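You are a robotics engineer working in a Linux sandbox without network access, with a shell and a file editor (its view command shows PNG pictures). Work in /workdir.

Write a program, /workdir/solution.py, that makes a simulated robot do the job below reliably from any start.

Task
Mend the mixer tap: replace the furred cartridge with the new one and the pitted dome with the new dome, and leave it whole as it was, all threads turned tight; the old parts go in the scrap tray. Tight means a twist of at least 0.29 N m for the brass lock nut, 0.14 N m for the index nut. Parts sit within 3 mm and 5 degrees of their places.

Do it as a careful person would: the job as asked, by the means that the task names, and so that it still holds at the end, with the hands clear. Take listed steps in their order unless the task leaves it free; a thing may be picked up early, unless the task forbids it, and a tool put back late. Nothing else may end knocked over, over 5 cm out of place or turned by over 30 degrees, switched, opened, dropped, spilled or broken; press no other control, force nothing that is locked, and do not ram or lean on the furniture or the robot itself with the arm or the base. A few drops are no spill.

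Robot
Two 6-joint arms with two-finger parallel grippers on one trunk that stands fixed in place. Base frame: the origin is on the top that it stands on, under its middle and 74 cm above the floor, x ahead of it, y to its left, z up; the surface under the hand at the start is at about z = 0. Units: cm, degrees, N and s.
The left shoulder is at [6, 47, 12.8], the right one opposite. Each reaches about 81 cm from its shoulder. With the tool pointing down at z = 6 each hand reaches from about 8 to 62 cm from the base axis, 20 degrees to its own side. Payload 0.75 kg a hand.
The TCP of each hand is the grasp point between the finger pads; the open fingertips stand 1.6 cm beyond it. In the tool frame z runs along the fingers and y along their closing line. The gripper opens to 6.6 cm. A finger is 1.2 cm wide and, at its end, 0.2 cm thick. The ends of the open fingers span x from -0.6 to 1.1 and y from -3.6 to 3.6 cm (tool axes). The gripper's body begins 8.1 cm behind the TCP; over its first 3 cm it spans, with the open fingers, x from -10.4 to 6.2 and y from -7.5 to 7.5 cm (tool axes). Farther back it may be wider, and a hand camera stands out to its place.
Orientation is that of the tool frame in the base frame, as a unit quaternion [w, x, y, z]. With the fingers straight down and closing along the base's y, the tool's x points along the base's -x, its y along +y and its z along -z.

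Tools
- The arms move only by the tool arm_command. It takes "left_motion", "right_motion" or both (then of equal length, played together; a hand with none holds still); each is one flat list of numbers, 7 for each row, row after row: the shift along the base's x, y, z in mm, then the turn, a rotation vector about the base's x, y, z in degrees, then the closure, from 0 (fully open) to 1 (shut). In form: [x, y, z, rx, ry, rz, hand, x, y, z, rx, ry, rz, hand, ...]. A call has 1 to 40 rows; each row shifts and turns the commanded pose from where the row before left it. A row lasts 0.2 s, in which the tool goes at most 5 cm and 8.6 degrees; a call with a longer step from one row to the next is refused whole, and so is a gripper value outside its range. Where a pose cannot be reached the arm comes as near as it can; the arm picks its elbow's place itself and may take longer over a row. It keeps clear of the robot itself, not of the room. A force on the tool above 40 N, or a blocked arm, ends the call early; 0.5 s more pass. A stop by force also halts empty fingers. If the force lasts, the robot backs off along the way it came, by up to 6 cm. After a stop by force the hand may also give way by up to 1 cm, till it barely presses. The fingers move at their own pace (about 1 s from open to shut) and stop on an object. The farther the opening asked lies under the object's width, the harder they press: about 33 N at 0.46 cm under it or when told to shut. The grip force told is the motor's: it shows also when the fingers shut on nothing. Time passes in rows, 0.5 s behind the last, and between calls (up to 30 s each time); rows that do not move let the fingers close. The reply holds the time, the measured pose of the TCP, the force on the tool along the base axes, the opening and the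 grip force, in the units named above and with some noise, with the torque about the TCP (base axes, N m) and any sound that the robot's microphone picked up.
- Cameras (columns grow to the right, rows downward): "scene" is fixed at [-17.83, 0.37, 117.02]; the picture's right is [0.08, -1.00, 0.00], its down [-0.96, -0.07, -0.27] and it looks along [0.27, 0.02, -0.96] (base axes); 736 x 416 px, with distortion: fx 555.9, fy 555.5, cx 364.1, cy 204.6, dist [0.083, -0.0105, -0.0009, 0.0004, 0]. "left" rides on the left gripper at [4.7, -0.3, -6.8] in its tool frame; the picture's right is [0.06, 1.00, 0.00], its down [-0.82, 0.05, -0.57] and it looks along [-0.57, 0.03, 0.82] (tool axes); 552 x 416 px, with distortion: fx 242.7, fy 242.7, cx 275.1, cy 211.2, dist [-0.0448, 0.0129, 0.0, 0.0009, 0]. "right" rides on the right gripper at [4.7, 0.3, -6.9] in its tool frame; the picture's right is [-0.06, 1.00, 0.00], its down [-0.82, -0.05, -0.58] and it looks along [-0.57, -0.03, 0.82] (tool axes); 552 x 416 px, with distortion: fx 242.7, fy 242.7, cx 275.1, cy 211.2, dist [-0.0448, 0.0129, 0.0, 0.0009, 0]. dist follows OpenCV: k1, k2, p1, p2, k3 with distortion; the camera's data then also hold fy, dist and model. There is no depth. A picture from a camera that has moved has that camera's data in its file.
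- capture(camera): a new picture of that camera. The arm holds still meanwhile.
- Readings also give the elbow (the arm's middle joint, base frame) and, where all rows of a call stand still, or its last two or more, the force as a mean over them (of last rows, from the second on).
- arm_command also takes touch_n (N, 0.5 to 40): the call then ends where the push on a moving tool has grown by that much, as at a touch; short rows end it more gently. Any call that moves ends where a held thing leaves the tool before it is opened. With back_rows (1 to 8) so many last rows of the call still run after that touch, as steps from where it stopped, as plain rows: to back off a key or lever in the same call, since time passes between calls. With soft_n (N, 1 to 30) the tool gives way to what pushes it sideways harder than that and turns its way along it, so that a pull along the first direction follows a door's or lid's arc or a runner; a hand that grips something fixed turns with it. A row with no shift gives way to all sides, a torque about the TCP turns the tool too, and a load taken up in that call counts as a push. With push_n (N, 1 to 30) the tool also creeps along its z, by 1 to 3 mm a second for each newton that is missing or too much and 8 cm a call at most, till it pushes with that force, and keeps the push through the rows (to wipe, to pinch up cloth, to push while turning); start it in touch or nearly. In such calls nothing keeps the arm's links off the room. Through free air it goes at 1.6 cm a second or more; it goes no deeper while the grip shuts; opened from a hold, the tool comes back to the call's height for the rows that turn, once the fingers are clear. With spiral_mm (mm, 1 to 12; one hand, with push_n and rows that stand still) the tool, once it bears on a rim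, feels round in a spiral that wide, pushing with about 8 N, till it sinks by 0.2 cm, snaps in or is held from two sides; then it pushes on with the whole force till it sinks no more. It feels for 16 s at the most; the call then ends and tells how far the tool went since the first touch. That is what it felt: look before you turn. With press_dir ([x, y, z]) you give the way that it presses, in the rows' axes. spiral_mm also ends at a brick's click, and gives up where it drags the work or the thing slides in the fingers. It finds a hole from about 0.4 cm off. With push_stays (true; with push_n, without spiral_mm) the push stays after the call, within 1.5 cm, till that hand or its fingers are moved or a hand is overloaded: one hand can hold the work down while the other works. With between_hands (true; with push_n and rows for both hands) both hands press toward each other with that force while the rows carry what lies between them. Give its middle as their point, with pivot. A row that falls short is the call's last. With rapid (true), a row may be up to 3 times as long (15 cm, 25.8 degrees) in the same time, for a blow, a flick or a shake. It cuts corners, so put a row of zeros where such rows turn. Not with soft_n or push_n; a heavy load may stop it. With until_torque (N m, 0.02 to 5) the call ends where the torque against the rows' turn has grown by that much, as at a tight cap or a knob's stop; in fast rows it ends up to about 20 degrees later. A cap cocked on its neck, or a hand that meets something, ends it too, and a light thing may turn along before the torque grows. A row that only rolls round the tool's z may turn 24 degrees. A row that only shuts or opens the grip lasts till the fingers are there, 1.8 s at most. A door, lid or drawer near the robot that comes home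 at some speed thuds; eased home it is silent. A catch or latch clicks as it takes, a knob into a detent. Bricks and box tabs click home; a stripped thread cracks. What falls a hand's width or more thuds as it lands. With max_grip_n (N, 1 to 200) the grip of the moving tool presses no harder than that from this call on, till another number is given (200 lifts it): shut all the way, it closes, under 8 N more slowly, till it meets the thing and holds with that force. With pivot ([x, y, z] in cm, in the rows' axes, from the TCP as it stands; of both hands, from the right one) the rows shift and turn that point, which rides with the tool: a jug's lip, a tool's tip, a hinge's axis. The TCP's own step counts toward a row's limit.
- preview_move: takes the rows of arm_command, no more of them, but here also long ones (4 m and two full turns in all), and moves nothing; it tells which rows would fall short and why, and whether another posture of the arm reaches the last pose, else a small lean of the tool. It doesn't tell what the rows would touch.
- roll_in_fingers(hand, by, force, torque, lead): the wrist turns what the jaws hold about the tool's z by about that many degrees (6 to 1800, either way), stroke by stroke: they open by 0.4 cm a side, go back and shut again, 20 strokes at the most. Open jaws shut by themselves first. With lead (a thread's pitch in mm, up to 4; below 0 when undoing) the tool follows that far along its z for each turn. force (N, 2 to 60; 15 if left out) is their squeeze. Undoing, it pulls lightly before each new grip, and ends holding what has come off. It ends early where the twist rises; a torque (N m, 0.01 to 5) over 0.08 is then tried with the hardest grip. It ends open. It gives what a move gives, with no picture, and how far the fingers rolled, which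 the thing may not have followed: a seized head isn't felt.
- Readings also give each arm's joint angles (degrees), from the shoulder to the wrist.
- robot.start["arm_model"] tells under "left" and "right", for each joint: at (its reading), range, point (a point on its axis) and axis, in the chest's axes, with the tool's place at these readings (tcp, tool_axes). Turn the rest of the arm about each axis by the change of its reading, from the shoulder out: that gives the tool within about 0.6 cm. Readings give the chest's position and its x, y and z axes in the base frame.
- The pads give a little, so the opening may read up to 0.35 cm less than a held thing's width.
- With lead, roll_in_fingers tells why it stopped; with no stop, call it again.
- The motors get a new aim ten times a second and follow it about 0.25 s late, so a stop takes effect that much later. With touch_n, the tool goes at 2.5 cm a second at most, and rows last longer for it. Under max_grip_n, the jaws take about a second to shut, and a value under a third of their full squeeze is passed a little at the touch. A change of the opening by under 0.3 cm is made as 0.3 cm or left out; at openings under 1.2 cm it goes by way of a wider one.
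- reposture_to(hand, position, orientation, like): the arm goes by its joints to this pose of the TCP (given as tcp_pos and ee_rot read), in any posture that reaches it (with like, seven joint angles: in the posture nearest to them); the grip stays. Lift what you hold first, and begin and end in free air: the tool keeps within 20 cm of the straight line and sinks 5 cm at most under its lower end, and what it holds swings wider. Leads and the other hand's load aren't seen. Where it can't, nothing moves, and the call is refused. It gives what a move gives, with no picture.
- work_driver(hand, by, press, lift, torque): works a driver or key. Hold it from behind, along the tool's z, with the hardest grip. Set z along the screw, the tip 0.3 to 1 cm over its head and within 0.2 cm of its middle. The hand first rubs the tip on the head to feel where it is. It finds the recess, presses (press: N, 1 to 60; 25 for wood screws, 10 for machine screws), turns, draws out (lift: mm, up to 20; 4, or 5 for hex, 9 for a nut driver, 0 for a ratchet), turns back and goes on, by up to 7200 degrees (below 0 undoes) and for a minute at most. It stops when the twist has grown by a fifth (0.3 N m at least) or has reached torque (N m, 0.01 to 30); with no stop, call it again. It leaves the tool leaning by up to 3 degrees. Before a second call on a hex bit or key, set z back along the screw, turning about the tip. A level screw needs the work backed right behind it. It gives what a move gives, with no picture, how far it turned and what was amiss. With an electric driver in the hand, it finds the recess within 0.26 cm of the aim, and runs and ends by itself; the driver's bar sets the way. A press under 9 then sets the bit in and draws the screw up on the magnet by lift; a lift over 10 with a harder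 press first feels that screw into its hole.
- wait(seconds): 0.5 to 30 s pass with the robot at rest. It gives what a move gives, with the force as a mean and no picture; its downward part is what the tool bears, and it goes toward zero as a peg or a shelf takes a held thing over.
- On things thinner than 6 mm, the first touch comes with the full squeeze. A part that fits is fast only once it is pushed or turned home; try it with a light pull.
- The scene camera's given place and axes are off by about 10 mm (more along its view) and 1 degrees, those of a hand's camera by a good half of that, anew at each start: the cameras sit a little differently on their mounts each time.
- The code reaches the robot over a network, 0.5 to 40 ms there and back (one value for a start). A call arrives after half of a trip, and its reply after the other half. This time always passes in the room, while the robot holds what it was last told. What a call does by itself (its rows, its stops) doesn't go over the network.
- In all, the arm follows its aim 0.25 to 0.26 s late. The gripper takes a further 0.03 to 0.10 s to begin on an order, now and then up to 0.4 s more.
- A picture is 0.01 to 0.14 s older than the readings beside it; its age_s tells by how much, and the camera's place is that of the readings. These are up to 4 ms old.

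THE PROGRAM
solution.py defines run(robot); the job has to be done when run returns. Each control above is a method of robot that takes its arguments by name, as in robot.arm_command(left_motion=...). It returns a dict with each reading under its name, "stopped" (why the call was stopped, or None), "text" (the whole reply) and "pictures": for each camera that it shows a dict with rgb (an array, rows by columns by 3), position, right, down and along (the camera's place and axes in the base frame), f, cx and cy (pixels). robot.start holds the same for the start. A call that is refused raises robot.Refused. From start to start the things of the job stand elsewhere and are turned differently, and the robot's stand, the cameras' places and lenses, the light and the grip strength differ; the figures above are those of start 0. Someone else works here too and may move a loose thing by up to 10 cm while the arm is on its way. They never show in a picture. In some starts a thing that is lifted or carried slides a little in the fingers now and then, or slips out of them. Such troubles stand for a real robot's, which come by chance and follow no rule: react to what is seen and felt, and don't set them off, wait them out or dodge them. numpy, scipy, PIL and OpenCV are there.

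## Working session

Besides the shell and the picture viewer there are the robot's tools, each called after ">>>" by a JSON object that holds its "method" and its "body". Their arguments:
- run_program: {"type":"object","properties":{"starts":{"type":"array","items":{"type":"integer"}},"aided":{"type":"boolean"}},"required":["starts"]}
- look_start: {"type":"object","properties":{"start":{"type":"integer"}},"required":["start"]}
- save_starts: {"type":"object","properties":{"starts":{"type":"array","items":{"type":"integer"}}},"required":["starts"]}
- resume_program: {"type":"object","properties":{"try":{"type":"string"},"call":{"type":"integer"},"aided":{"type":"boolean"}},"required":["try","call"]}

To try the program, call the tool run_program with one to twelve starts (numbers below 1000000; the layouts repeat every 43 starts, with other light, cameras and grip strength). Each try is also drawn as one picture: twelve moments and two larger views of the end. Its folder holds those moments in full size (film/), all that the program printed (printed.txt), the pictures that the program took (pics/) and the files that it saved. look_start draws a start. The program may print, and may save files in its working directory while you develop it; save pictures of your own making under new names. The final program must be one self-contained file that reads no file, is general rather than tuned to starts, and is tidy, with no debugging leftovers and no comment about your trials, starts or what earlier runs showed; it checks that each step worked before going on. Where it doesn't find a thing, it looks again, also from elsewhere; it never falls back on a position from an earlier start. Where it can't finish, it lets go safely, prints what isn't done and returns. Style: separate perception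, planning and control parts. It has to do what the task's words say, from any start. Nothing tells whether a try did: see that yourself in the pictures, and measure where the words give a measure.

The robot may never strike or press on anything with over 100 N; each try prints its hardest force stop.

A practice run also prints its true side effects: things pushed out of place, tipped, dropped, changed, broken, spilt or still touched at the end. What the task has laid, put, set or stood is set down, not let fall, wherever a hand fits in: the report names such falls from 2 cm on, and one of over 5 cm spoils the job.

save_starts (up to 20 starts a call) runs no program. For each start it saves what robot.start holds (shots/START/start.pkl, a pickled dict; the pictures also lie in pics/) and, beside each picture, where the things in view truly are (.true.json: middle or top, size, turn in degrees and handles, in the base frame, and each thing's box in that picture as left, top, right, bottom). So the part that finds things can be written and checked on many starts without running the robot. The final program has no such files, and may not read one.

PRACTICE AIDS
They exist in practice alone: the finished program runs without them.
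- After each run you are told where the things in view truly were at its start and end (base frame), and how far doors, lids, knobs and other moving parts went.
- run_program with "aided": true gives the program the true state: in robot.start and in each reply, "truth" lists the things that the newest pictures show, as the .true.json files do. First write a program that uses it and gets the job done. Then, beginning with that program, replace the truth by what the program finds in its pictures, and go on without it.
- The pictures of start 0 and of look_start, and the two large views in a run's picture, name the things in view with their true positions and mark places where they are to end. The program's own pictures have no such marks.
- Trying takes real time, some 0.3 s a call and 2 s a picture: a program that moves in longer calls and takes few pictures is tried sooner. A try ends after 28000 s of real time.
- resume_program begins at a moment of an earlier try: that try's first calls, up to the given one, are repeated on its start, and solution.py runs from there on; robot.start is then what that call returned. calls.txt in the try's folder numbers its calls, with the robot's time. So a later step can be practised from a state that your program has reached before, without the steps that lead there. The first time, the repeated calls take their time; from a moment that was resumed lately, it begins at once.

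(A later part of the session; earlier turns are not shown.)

>>> {"method": "run_program", "body": {"starts": [400,401,403,404,405,406,407,408,409,410,412,413], "aided": true}}

```text
start 400: the program ran to its end; ended at 1702 s after 1363 calls; force stops 0; side effects: mixer pitted was dropped, not set down; picture: runs/082_start400/film.png
truly, at the start (base frame, cm): new cartridge middle [32.0, 10.9, 5.0], turned 52.0 degrees; new dome middle [18.8, -0.1, 2.2], turned -117.0 degrees; tap lever middle [32.3, -2.0, 19.0], turned -150.0 degrees; index nut middle [34.0, -5.0, 20.5], turned -150.0 degrees; pitted dome middle [34.0, -5.0, 15.1], turned -150.0 degrees; mixer scrap top [40.9, -22.5, 0.4], turned -82.0 degrees; tap leaflet middle [52.3, 33.4, 13.3], turned -110.0 degrees; scrap tray middle [40.9, -22.5, 1.3], turned -82.0 degrees; large float middle [15.0, -29.0, 1.3], turned -79.0 degrees
truly, at the end (base frame, cm): new cartridge middle [34.0, -5.0, 15.6], turned 96.0 degrees; new dome middle [34.0, -5.1, 15.1], turned 137.0 degrees; brass lock nut middle [34.0, -5.0, 14.7], turned -143.0 degrees; tap lever middle [32.4, -2.0, 19.0], turned -152.0 degrees; index nut middle [34.0, -5.0, 20.5], turned 1.0 degrees; furred cartridge middle [38.2, -25.9, 5.4], turned -167.0 degrees; pitted dome middle [41.9, -19.3, 3.1], turned -68.0 degrees; mixer scrap top [40.9, -22.6, 0.4], turned -82.0 degrees; tap leaflet middle [52.3, 33.4, 13.3], turned -110.0 degrees; large float middle [15.0, -29.0, 1.3], turned -79.0 degrees; small float middle [7.0, -65.0, 1.1], turned -7.0 degrees
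The part left the fingers; trying again.
The part left the fingers; trying again.
The lock nut is tightened to about 0.49 N m.
The index nut is tightened to about 0.24 N m.
The tap is mended.

start 401: the program ran to its end; ended at 1950 s after 1523 calls; force stops 0; side effects: none; picture: runs/082_start401/film.png
truly, at the start (base frame, cm): new cartridge middle [14.6, -12.4, 5.0], turned -102.0 degrees; new dome middle [12.6, 8.3, 2.2], turned -101.0 degrees; tap lever middle [22.3, 3.0, 19.0], turned -150.0 degrees; index nut middle [24.0, 0.0, 20.5], turned -150.0 degrees; pitted dome middle [24.0, 0.0, 15.1], turned -150.0 degrees; mixer scrap top [30.5, -32.7, 0.4], turned -111.0 degrees; scrap tray middle [30.5, -32.7, 1.3], turned -111.0 degrees; tap leaflet middle [48.5, 27.0, 13.3], turned -89.0 degrees; large float middle [5.0, -24.0, 1.3], turned -79.0 degrees
truly, at the end (base frame, cm): new dome middle [24.0, -0.1, 15.1], turned -55.0 degrees; tap lever middle [22.3, 3.0, 19.0], turned -151.0 degrees; index nut middle [24.0, 0.0, 20.5], turned -67.0 degrees; furred cartridge middle [32.5, -29.7, 5.4], turned -120.0 degrees; pitted dome middle [33.3, -36.7, 2.6], turned -33.0 degrees; mixer scrap top [33.2, -34.4, 0.4], turned -123.0 degrees; tap leaflet middle [48.5, 27.0, 13.3], turned -89.0 degrees; scrap tray middle [33.2, -34.4, 1.3], turned -123.0 degrees; easing oil cap middle [66.0, -58.0, 15.2], turned -103.0 degrees
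The part left the fingers; trying again.
The part left the fingers; trying again.
The part left the fingers; trying again.
The lock nut is tightened to about 0.53 N m.
The index nut is tightened to about 0.24 N m.
The tap is mended.

start 403: the program ran to its end; ended at 3156 s after 1853 calls; force stops 0; side effects: none; picture: runs/082_start403/film.png
truly, at the start (base frame, cm): new cartridge middle [27.7, -23.3, 5.0], turned -171.0 degrees; new dome middle [28.1, -14.5, 2.2], turned 27.0 degrees; tap lever middle [17.3, -2.0, 19.0], turned -150.0 degrees; index nut middle [19.0, -5.0, 20.5], turned -150.0 degrees; pitted dome middle [19.0, -5.0, 15.1], turned -150.0 degrees; mixer scrap top [23.7, -36.3, 0.4], turned -78.0 degrees; scrap tray middle [23.7, -36.3, 1.3], turned -78.0 degrees; tap leaflet middle [39.9, 13.6, 13.3], turned -76.0 degrees; tap grease lid middle [59.0, -50.0, 4.2], turned -86.0 degrees
truly, at the end (base frame, cm): new cartridge middle [27.7, -23.3, 5.0], turned -171.0 degrees; new dome middle [28.1, -14.5, 2.2], turned 27.0 degrees; brass lock nut middle [19.0, -5.0, 14.6], turned -150.0 degrees; tap lever middle [41.9, -22.1, 1.7], turned 48.0 degrees; index nut middle [11.3, -22.2, 0.8], turned -62.0 degrees; furred cartridge middle [19.0, -5.0, 15.6], turned -150.0 degrees; pitted dome middle [18.9, -5.0, 15.1], turned -151.0 degrees; mixer scrap top [23.7, -36.3, 0.4], turned -78.0 degrees; scrap tray middle [23.7, -36.3, 1.3], turned -78.0 degrees; easing oil cap middle [61.0, -63.0, 15.2], turned -103.0 degrees; tap grease lid middle [59.0, -50.0, 4.2], turned -86.0 degrees; tap grease tub middle [59.0, -50.0, 2.4], turned -86.0 degrees
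The part left the fingers; trying again.
The hand doesn't come to its place; trying again.
The left hand doesn't find the tap; trying again.
The left hand doesn't find the tap; trying again.
The left hand doesn't find the tap; trying again.
The left hand doesn't find the tap; trying again.
The arm was stopped on its way; trying again.
Stopped: the left hand doesn't find the tap. Not done: scrapping the pitted dome, taking off the lock nut, scrapping the furred cartridge, fitting the new cartridge, tightening the lock nut, fitting the new dome, fitting the lever, tightening the index nut, checking the scrap tray.

start 404: the program ran to its end; ended at 1656 s after 1344 calls; force stops 0; side effects: none; picture: runs/082_start404/film.png
truly, at the start (base frame, cm): new cartridge middle [9.0, -14.7, 5.0], turned 160.0 degrees; new dome middle [39.2, 4.0, 2.2], turned -30.0 degrees; tap lever middle [22.3, 3.0, 19.0], turned -150.0 degrees; index nut middle [24.0, 0.0, 20.5], turned -150.0 degrees; pitted dome middle [24.0, 0.0, 15.1], turned -150.0 degrees; mixer scrap top [22.6, -31.4, 0.4], turned -107.0 degrees; scrap tray middle [22.6, -31.4, 1.3], turned -107.0 degrees; tap leaflet middle [54.7, 31.4, 13.3], turned -92.0 degrees; large float middle [5.0, -24.0, 1.3], turned -79.0 degrees
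truly, at the end (base frame, cm): new dome middle [24.0, 0.1, 15.1], turned 0.0 degrees; tap lever middle [22.4, 3.0, 19.0], turned -152.0 degrees; index nut middle [24.0, 0.0, 20.5], turned -59.0 degrees; furred cartridge middle [20.6, -27.4, 5.4], turned -148.0 degrees; pitted dome middle [24.2, -33.9, 2.6], turned 167.0 degrees; mixer scrap top [22.6, -31.4, 0.4], turned -106.0 degrees; tap leaflet middle [54.7, 31.4, 13.3], turned -92.0 degrees; scrap tray middle [22.6, -31.4, 1.3], turned -106.0 degrees; easing oil cap middle [66.0, -58.0, 15.2], turned -103.0 degrees
The lock nut is tightened to about 0.48 N m.
The part left the fingers; trying again.
The index nut is tightened to about 0.24 N m.
The tap is mended.

start 405: the program ran to its end; ended at 1928 s after 1554 calls; force stops 0; side effects: none; picture: runs/082_start405/film.png
truly, at the start (base frame, cm): new cartridge middle [9.7, -7.3, 5.0], turned 177.0 degrees; new dome middle [18.0, -16.5, 2.2], turned 10.0 degrees; tap lever middle [22.3, -2.0, 19.0], turned -150.0 degrees; index nut middle [24.0, -5.0, 20.5], turned -150.0 degrees; pitted dome middle [24.0, -5.0, 15.1], turned -150.0 degrees; mixer scrap top [33.9, -30.9, 0.4], turned -67.0 degrees; scrap tray middle [33.9, -30.9, 1.3], turned -67.0 degrees; tap leaflet middle [54.0, 27.4, 13.3], turned -106.0 degrees; large float middle [5.0, -29.0, 1.3], turned -79.0 degrees
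truly, at the end (base frame, cm): new dome middle [24.1, -5.0, 15.1], turned 51.0 degrees; tap lever middle [22.3, -2.0, 19.0], turned -150.0 degrees; index nut middle [24.0, -5.0, 20.5], turned -94.0 degrees; furred cartridge middle [35.7, -26.7, 5.4], turned -146.0 degrees; pitted dome middle [32.9, -33.5, 2.6], turned 19.0 degrees; mixer scrap top [34.1, -30.8, 0.4], turned -67.0 degrees; tap leaflet middle [54.0, 27.4, 13.3], turned -106.0 degrees; scrap tray middle [34.1, -30.8, 1.3], turned -67.0 degrees; easing oil cap middle [66.0, -63.0, 15.2], turned -103.0 degrees
The part left the fingers; trying again.
The part left the fingers; trying again.
The part left the fingers; trying again.
The part left the fingers; trying again.
The part left the fingers; trying again.
The lock nut is tightened to about 0.49 N m.
The index nut is tightened to about 0.23 N m.
The tap is mended.

start 406: the program ran to its end; ended at 2980 s after 1993 calls; force stops 0; side effects: mixer worn was dropped, not set down; picture: runs/082_start406/film.png
truly, at the start (base frame, cm): new cartridge middle [9.6, -11.4, 5.0], turned 46.0 degrees; new dome middle [14.4, -0.7, 2.2], turned 162.0 degrees; tap lever middle [22.3, 3.0, 19.0], turned -150.0 degrees; index nut middle [24.0, 0.0, 20.5], turned -150.0 degrees; pitted dome middle [24.0, 0.0, 15.1], turned -150.0 degrees; mixer scrap top [20.6, -29.3, 0.4], turned 29.0 degrees; tap leaflet middle [42.1, 39.7, 13.3], turned -76.0 degrees; scrap tray middle [20.6, -29.3, 1.3], turned 29.0 degrees; large float middle [5.0, -24.0, 1.3], turned -79.0 degrees
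truly, at the end (base frame, cm): new cartridge middle [24.0, 0.0, 15.6], turned 16.0 degrees; new dome middle [23.9, 0.0, 15.1], turned -171.0 degrees; tap lever middle [22.3, 2.9, 19.0], turned -150.0 degrees; index nut middle [28.1, -7.0, 5.2], turned -82.0 degrees; furred cartridge middle [21.7, -27.9, 2.2], turned -82.0 degrees; pitted dome middle [20.0, -33.3, 2.6], turned -100.0 degrees; mixer scrap top [20.6, -29.3, 0.4], turned 29.0 degrees; tap leaflet middle [42.1, 39.7, 13.3], turned -76.0 degrees; scrap tray middle [20.6, -29.3, 1.3], turned 29.0 degrees; easing oil cap middle [66.0, -58.0, 15.2], turned -103.0 degrees
The part left the fingers; trying again.
The part left the fingers; trying again.
The lock nut is tightened to about 0.51 N m.
The part left the fingers; trying again.
The lever doesn't point the way it did; trying again.
The part left the fingers; trying again.
The hand came too near the mast; trying again.
The hand came too near the mast; trying again.
The hand came too near the mast; trying again.
The hand came too near the mast; trying again.
The index nut is not to be seen; trying again.
Stopped: the index nut is not to be seen. Not done: tightening the index nut, checking the scrap tray.

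start 407: the program ran to its end; ended at 1604 s after 968 calls; force stops 0; side effects: none; picture: runs/082_start407/film.png
truly, at the start (base frame, cm): new cartridge middle [20.1, -18.5, 5.0], turned 63.0 degrees; new dome middle [18.0, 5.0, 2.2], turned 131.0 degrees; tap lever middle [27.3, -2.0, 19.0], turned -150.0 degrees; index nut middle [29.0, -5.0, 20.5], turned -150.0 degrees; pitted dome middle [29.0, -5.0, 15.1], turned -150.0 degrees; mixer scrap top [37.1, -32.2, 0.4], turned -85.0 degrees; scrap tray middle [37.1, -32.2, 1.3], turned -85.0 degrees; large float middle [10.0, -29.0, 1.3], turned -79.0 degrees
truly, at the end (base frame, cm): new cartridge middle [20.1, -18.5, 5.0], turned 63.0 degrees; new dome middle [18.0, 5.0, 2.2], turned 131.0 degrees; tap lever middle [27.3, -2.0, 19.0], turned -150.0 degrees; index nut middle [59.4, -8.5, 0.8], turned -3.0 degrees; pitted dome middle [29.0, -5.0, 15.1], turned -150.0 degrees; mixer scrap top [37.1, -32.2, 0.4], turned -85.0 degrees; scrap tray middle [37.1, -32.2, 1.3], turned -85.0 degrees; large float middle [10.0, -29.0, 1.3], turned -79.0 degrees
The part left the fingers; trying again.
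The part left the fingers; trying again.
The index nut is not to be seen; trying again.
The index nut is not to be seen; trying again.
The index nut is not to be seen; trying again.
The index nut is not to be seen; trying again.
Stopped: the index nut is not to be seen. Not done: taking off the index nut, taking off the lever, scrapping the pitted dome, taking off the lock nut, scrapping the furred cartridge, fitting the new cartridge, tightening the lock nut, fitting the new dome, fitting the lever, tightening the index nut, checking the scrap tray.

start 408: the program ran to its end; ended at 1013 s after 686 calls; force stops 0; side effects: none; picture: runs/082_start408/film.png
truly, at the start (base frame, cm): new cartridge middle [12.1, -9.5, 5.0], turned 47.0 degrees; new dome middle [40.0, -20.4, 2.2], turned 126.0 degrees; tap lever middle [22.3, -2.0, 19.0], turned -150.0 degrees; index nut middle [24.0, -5.0, 20.5], turned -150.0 degrees; pitted dome middle [24.0, -5.0, 15.1], turned -150.0 degrees; mixer scrap top [25.2, -36.2, 0.4], turned -107.0 degrees; scrap tray middle [25.2, -36.2, 1.3], turned -107.0 degrees; tap leaflet middle [52.3, 24.0, 13.3], turned -84.0 degrees; large float middle [5.0, -29.0, 1.3], turned -79.0 degrees
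truly, at the end (base frame, cm): new cartridge middle [12.1, -9.5, 5.0], turned 47.0 degrees; new dome middle [45.1, -12.8, 2.2], turned 110.0 degrees; brass lock nut middle [40.9, -17.2, 2.4], turned -171.0 degrees; tap lever middle [45.4, -34.2, 1.7], turned 72.0 degrees; index nut middle [15.1, -22.0, 0.8], turned -70.0 degrees; furred cartridge middle [24.0, -5.0, 15.6], turned -150.0 degrees; pitted dome middle [26.6, -39.0, 2.6], turned 165.0 degrees; mixer scrap top [25.0, -36.5, 0.4], turned -107.0 degrees; scrap tray middle [25.0, -36.5, 1.3], turned -107.0 degrees; tap leaflet middle [52.3, 24.0, 13.3], turned -84.0 degrees; easing oil cap middle [66.0, -63.0, 15.2], turned -103.0 degrees
The part left the fingers; trying again.
The fingers don't hold the lock nut; trying again.
The fingers don't hold the lock nut; trying again.
The fingers don't hold the lock nut; trying again.
The fingers don't hold the lock nut; trying again.
The fingers don't hold the lock nut; trying again.
Stopped: the fingers don't hold the lock nut. Not done: taking off the lock nut, scrapping the furred cartridge, fitting the new cartridge, tightening the lock nut, fitting the new dome, fitting the lever, tightening the index nut, checking the scrap tray.

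start 409: the program ran to its end; ended at 4531 s after 2970 calls; force stops 0; side effects: flush float big was pushed out of place; mixer worn was dropped, not set down; picture: runs/082_start409/film.png
truly, at the start (base frame, cm): new cartridge middle [32.4, -8.4, 5.0], turned -62.0 degrees; new dome middle [13.4, -5.6, 2.2], turned -158.0 degrees; tap lever middle [22.3, 3.0, 19.0], turned -150.0 degrees; index nut middle [24.0, 0.0, 20.5], turned -150.0 degrees; pitted dome middle [24.0, 0.0, 15.1], turned -150.0 degrees; mixer scrap top [18.9, -21.9, 0.4], turned -103.0 degrees; scrap tray middle [18.9, -21.9, 1.3], turned -103.0 degrees; tap leaflet middle [46.0, 27.5, 13.3], turned -83.0 degrees; large float middle [5.0, -24.0, 1.3], turned -79.0 degrees
truly, at the end (base frame, cm): new cartridge middle [32.4, -8.4, 5.0], turned -62.0 degrees; new dome middle [31.3, -40.9, 2.2], turned -109.0 degrees; brass lock nut middle [6.9, -11.8, 1.7], turned -117.0 degrees; tap lever middle [36.4, -30.4, 1.7], turned 82.0 degrees; index nut middle [36.0, -19.9, 0.8], turned 109.0 degrees; furred cartridge middle [4.1, -25.1, 1.8], turned -93.0 degrees; pitted dome middle [20.5, -24.7, 2.6], turned -3.0 degrees; mixer scrap top [18.9, -22.0, 0.4], turned -104.0 degrees; tap leaflet middle [46.0, 27.5, 13.3], turned -83.0 degrees; easing oil cap middle [66.0, -58.0, 15.2], turned -103.0 degrees
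The part left the fingers; trying again.
The index nut is not where it was; trying again.
The part left the fingers; trying again.
A pose is out of reach; trying again.
The part left the fingers; trying again.
The part left the fingers; trying again.
The furred cartridge is not to be seen; trying again.
The furred cartridge is not to be seen; trying again.
The furred cartridge is not to be seen; trying again.
The furred cartridge is not to be seen; trying again.
The furred cartridge is not to be seen; trying again.
Stopped: the furred cartridge is not to be seen. Not done: scrapping the furred cartridge, fitting the new cartridge, tightening the lock nut, fitting the new dome, fitting the lever, tightening the index nut, checking the scrap tray.

start 410: the program ran to its end; ended at 3999 s after 2633 calls; force stops 0; side effects: mixer worn was dropped, not set down; picture: runs/082_start410/film.png
truly, at the start (base frame, cm): new cartridge middle [29.8, -6.6, 5.0], turned -49.0 degrees; new dome middle [13.4, 13.9, 2.2], turned 172.0 degrees; tap lever middle [17.3, 3.0, 19.0], turned -150.0 degrees; index nut middle [19.0, 0.0, 20.5], turned -150.0 degrees; pitted dome middle [19.0, 0.0, 15.1], turned -150.0 degrees; mixer scrap top [26.6, -19.9, 0.4], turned -115.0 degrees; tap leaflet middle [43.9, 36.0, 13.3], turned -109.0 degrees; scrap tray middle [26.6, -19.9, 1.3], turned -115.0 degrees
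truly, at the end (base frame, cm): new cartridge middle [19.0, 0.0, 15.6], turned -64.0 degrees; new dome middle [19.0, 0.0, 15.1], turned -173.0 degrees; tap lever middle [33.4, -16.7, 2.2], turned 114.0 degrees; index nut middle [10.5, -17.3, 0.8], turned -66.0 degrees; furred cartridge middle [22.1, -17.3, 2.2], turned -30.0 degrees; pitted dome middle [28.1, -37.0, 2.2], turned -45.0 degrees; mixer scrap top [26.1, -19.3, 0.4], turned -118.0 degrees; tap leaflet middle [43.9, 36.0, 13.3], turned -109.0 degrees; easing oil cap middle [61.0, -58.0, 15.2], turned -103.0 degrees; tap grease lid middle [59.0, -45.0, 4.2], turned -86.0 degrees; easing oil can middle [61.0, -58.0, 8.0], turned -103.0 degrees
The part left the fingers; trying again.
A pose is out of reach; trying again.
The part left the fingers; trying again.
A pose is out of reach; trying again.
The lock nut is tightened to about 0.54 N m.
The part left the fingers; trying again.
The part left the fingers; trying again.
The furred cartridge has fallen over and can't be stood up; trying again.
The furred cartridge has fallen over and can't be stood up; trying again.
The furred cartridge has fallen over and can't be stood up; trying again.
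The furred cartridge has fallen over and can't be stood up; trying again.
The furred cartridge has fallen over and can't be stood up; trying again.
The fingers can't get at the lever; trying again.
The fingers can't get at the lever; trying again.
The fingers can't get at the lever; trying again.
The fingers can't get at the lever; trying again.
The fingers can't get at the lever; trying again.
Stopped: the fingers can't get at the lever. Not done: fitting the lever, tightening the index nut, checking the scrap tray.

start 412: the program ran to its end; ended at 1803 s after 1496 calls; force stops 0; side effects: none; picture: runs/082_start412/film.png
truly, at the start (base frame, cm): new cartridge middle [11.3, -9.9, 5.0], turned -4.0 degrees; new dome middle [32.3, -18.5, 2.2], turned -163.0 degrees; tap lever middle [27.3, -2.0, 19.0], turned -150.0 degrees; index nut middle [29.0, -5.0, 20.5], turned -150.0 degrees; pitted dome middle [29.0, -5.0, 15.1], turned -150.0 degrees; mixer scrap top [28.7, -33.1, 0.4], turned -5.0 degrees; scrap tray middle [28.7, -33.1, 1.3], turned -5.0 degrees; large float middle [10.0, -29.0, 1.3], turned -79.0 degrees; tap leaflet middle [55.8, 25.7, 13.3], turned -91.0 degrees
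truly, at the end (base frame, cm): new dome middle [29.1, -4.9, 15.1], turned 147.0 degrees; tap lever middle [27.3, -2.0, 19.0], turned -151.0 degrees; index nut middle [29.0, -5.0, 20.5], turned -74.0 degrees; furred cartridge middle [25.8, -29.8, 5.4], turned -165.0 degrees; pitted dome middle [30.7, -35.6, 2.6], turned 178.0 degrees; mixer scrap top [28.8, -33.1, 0.4], turned -5.0 degrees; scrap tray middle [28.8, -33.1, 1.3], turned -5.0 degrees; tap leaflet middle [55.8, 25.7, 13.3], turned -91.0 degrees; large float middle [10.0, -29.0, 1.3], turned -79.0 degrees
The part left the fingers; trying again.
The part left the fingers; trying again.
The part left the fingers; trying again.
The lock nut is tightened to about 0.62 N m.
The new dome is not where it was; trying again.
The part left the fingers; trying again.
The index nut is tightened to about 0.34 N m.
The tap is mended.

start 413: the program ran to its end; ended at 2773 s after 1797 calls; force stops 0; side effects: none; picture: runs/082_start413/film.png
truly, at the start (base frame, cm): new cartridge middle [9.0, 2.2, 5.0], turned -59.0 degrees; new dome middle [46.5, -3.9, 2.2], turned -150.0 degrees; tap lever middle [22.3, -2.0, 19.0], turned -150.0 degrees; index nut middle [24.0, -5.0, 20.5], turned -150.0 degrees; pitted dome middle [24.0, -5.0, 15.1], turned -150.0 degrees; mixer scrap top [21.0, -27.2, 0.4], turned -101.0 degrees; tap leaflet middle [40.4, 35.0, 13.3], turned -111.0 degrees; scrap tray middle [21.0, -27.2, 1.3], turned -101.0 degrees; large float middle [5.0, -29.0, 1.3], turned -79.0 degrees
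truly, at the end (base frame, cm): new cartridge middle [24.0, -5.0, 15.6], turned -25.0 degrees; new dome middle [42.1, 1.1, 2.2], turned -139.0 degrees; brass lock nut middle [24.0, -5.0, 14.7], turned 115.0 degrees; tap lever middle [40.5, -18.8, 1.7], turned 92.0 degrees; index nut middle [8.3, -12.5, 0.8], turned -55.0 degrees; furred cartridge middle [18.4, -23.8, 5.4], turned -135.0 degrees; pitted dome middle [22.6, -29.9, 2.6], turned -178.0 degrees; mixer scrap top [20.9, -27.6, 0.4], turned -100.0 degrees; tap leaflet middle [40.4, 35.0, 13.3], turned -111.0 degrees; scrap tray middle [20.9, -27.6, 1.3], turned -100.0 degrees; easing oil cap middle [66.0, -63.0, 15.2], turned -103.0 degrees
The part left the fingers; trying again.
The lock nut is tightened to about 0.55 N m.
The part left the fingers; trying again.
The new dome is not to be seen; trying again.
The new dome is not to be seen; trying again.
The new dome is not to be seen; trying again.
The new dome is not to be seen; trying again.
The new dome is not to be seen; trying again.
Stopped: the new dome is not to be seen. Not done: fitting the new dome, fitting the lever, tightening the index nut, checking the scrap tray.
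```

```bash
cd /workdir; cp solution_v4.py solution.py; cd runs; grep -H " SLIP " 082_*/log.txt | sed 's/  */ /g' | cut -c1-120; grep -A22 " SLIP " 082_start403/log.txt | cut -c1-200 | head -40; grep TEXT 082_start403/log.txt | grep -v heard | cut -c1-300
```

```text
082_start400/log.txt: 173 SLIP index nut [25.17 -5.42 22. ] from tap [-8.86 -1.64]
082_start400/log.txt: 377 SLIP pitted dome [ 27.51 -18.04 22.49] from tap [ -6.51 -14.25]
082_start401/log.txt: 241 SLIP lever [30.12 -7.96 21.92] from tap [ 6.18 -8.01]
082_start401/log.txt: 349 SLIP pitted dome [ 18.94 -19.72 22.52] from tap [ -5. -19.77]
082_start401/log.txt: 693 SLIP lock nut [ 17.04 -24.06 22.24] from tap [ -6.91 -24.11]
082_start403/log.txt: 227 SLIP lever [ 39.87 -20.05 6.46] from tap [ 20.92 -15.34]
082_start404/log.txt: 816 SLIP lever [ 36.39 -20.43 21.83] from tap [ 12.18 -20.45]
082_start405/log.txt: 168 SLIP index nut [ 17.94 -20.66 22.58] from tap [ -5.98 -15.91]
082_start405/log.txt: 322 SLIP lever [ 28.2 -32.29 22.39] from tap [ 4.28 -27.54]
082_start405/log.txt: 418 SLIP pitted dome [ 21.95 -15.48 22.49] from tap [ -1.96 -10.74]
082_start405/log.txt: 743 SLIP lock nut [ 49.95 -38.86 20.31] from tap [ 26.03 -34.12]
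082_start406/log.txt: 273 SLIP pitted dome [ 9.77 -24.28 22.65] from tap [-14.15 -24.74]
082_start406/log.txt: 763 SLIP furred cartridge [ 9.56 -24.39 18.88] from tap [-14.35 -24.85]
082_start406/log.txt:1165 SLIP lever [29.52 -6.2 22.1 ] from tap [ 5.6 -6.66]
082_start406/log.txt:1445 SLIP index nut [28.14 -6.56 22.28] from tap [ 4.23 -7.02]
082_start407/log.txt: 360 SLIP index nut [ 49.53 -11.37 13.12] from tap [20.69 -6.94]
082_start408/log.txt: 370 SLIP lock nut [ 34.8 -29.5 22.27] from tap [ 10.87 -24.67]
082_start409/log.txt: 175 SLIP index nut [24.39 -5.36 22.68] from tap [ 0.39 -5.4 ]
082_start409/log.txt: 479 SLIP pitted dome [ 6.94 -22.53 22.79] from tap [-17.07 -22.57]
082_start409/log.txt:1125 SLIP lock nut [ 21.4 -12.39 22.1 ] from tap [ -2.61 -12.43]
082_start409/log.txt:1427 SLIP furred cartridge [ 12.03 -15.73 19.06] from tap [-11.97 -15.77]
082_start410/log.txt: 286 SLIP pitted dome [ 24.47 -28.28 22.6 ] from tap [ 5.6 -29.1]
082_start410/log.txt: 825 SLIP lock nut [ 36.36 -29.05 21.79] from tap [ 17.49 -29.88]
082_start410/log.txt:1472 SLIP lever [ 30.66 -16.53 21.85] from tap [ 11.8 -17.35]
082_start410/log.txt:1541 SLIP furred cartridge [ 33.88 -15.05 22.14] from tap [ 15.01 -15.87]
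082_start412/log.txt: 232 SLIP lever [ 45.88 -33.08 9.21] from tap [ 17.02 -27.89]
082_start412/log.txt: 841 SLIP lock nut [28.68 -5.15 18.98] from tap [-0.19 0.04]
082_start412/log.txt:1078 SLIP new dome [28.8 -5.11 21.87] from tap [-0.07 0.09]
082_start413/log.txt: 559 SLIP lock nut [ 32.93 -23.15 21.78] from tap [ 8.93 -18.13]
082_start413/log.txt: 871 SLIP new dome [46.61 -3.5 20.34] from tap [22.61 1.53]
 227    SLIP lever [ 39.87 -20.05   6.46] from tap [ 20.92 -15.34]
 230    close 30 -> 0.00
 231    !! TROUBLE in set_down the part left the fingers p [ 39.91 -20.16   8.07] w 0.0
 231  > free_hand
 234  > pick lever
 234   > stand_up lever
 234    > locate lever
 234     > seek_fallen lever [ 39.81 -20.15   0.  ]/0
 245      areas [1.1, 17.8] largest 48
 245      find_covered [29, 30, 31] [(25.4, -24.2), (40.9, -12.7)]
 254      find_fallen [32, 33] [ 40.85 -12.72   0.  ] [ 41.15 -14.47  -0.08]/99 s0.46 all ['0.46', '0.29', '0.18', '0.19'] mid [ 41.15 -14.47   1.12] [([40.7, -11.2, 1.7], 0)] 8s OK
 254   plan_pick right lever [ 41.15 -14.47  -0.08]/99 -> [ 41.15 -14.47   1.92]/y-56/t20 room 2.8
 254   plan_pick right lever [ 41.15 -14.47  -0.08]/99 False -> [ 41.15 -14.47   1.92]/y-56/t20 room 2.8
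 254   > grip lever [ 41.15 -14.47  -0.08]/99 [ 41.15 -14.47   1.92]/y-56/t20
 260       find 34 lever [[ 41.09 -14.41  -0.13]/98 s0.68, [ 41.09 -14.41  -0.13]/98 s0.68]
 260    measure lever [ 41.15 -14.47  -0.08]/99 3.00 -> [ 41.09 -14.41  -0.13]/98 TRUE [ 41.18 -14.62   0.  ] tilt 0 err [-0.03 -0.08 -0.13]
 268    slide [ 41.09 -14.41   1.87]/y-56/t20 4.00 -> -0.17 p [ 41.  -14.5   1.7] F [-6.3 -4.5  1.1]
 272    close 30.00 -> 4.27
 275   inspect -> True lever hold [-0.56 -0.03  1.58] pitch -21.7 s0.65 TRUE [ 41.14 -14.61   3.3 ] tilt 1 err [-0.01 -0.09  0.06]
 275  > park
 275   plan_put [ 40. -20.   0.] -1.54 -> None
 275   plan_put [ 40. -20.   0.] -41.54 -> [ 40. -20.   0.]/-42
 281   spot_is_bare 36 True
1641     TEXT arm_command ['right hand out of reach, approached as far as the arm can: row 1 (row 1: the arm is stretched; short by 0.5 cm and 1.0 degrees)']
```

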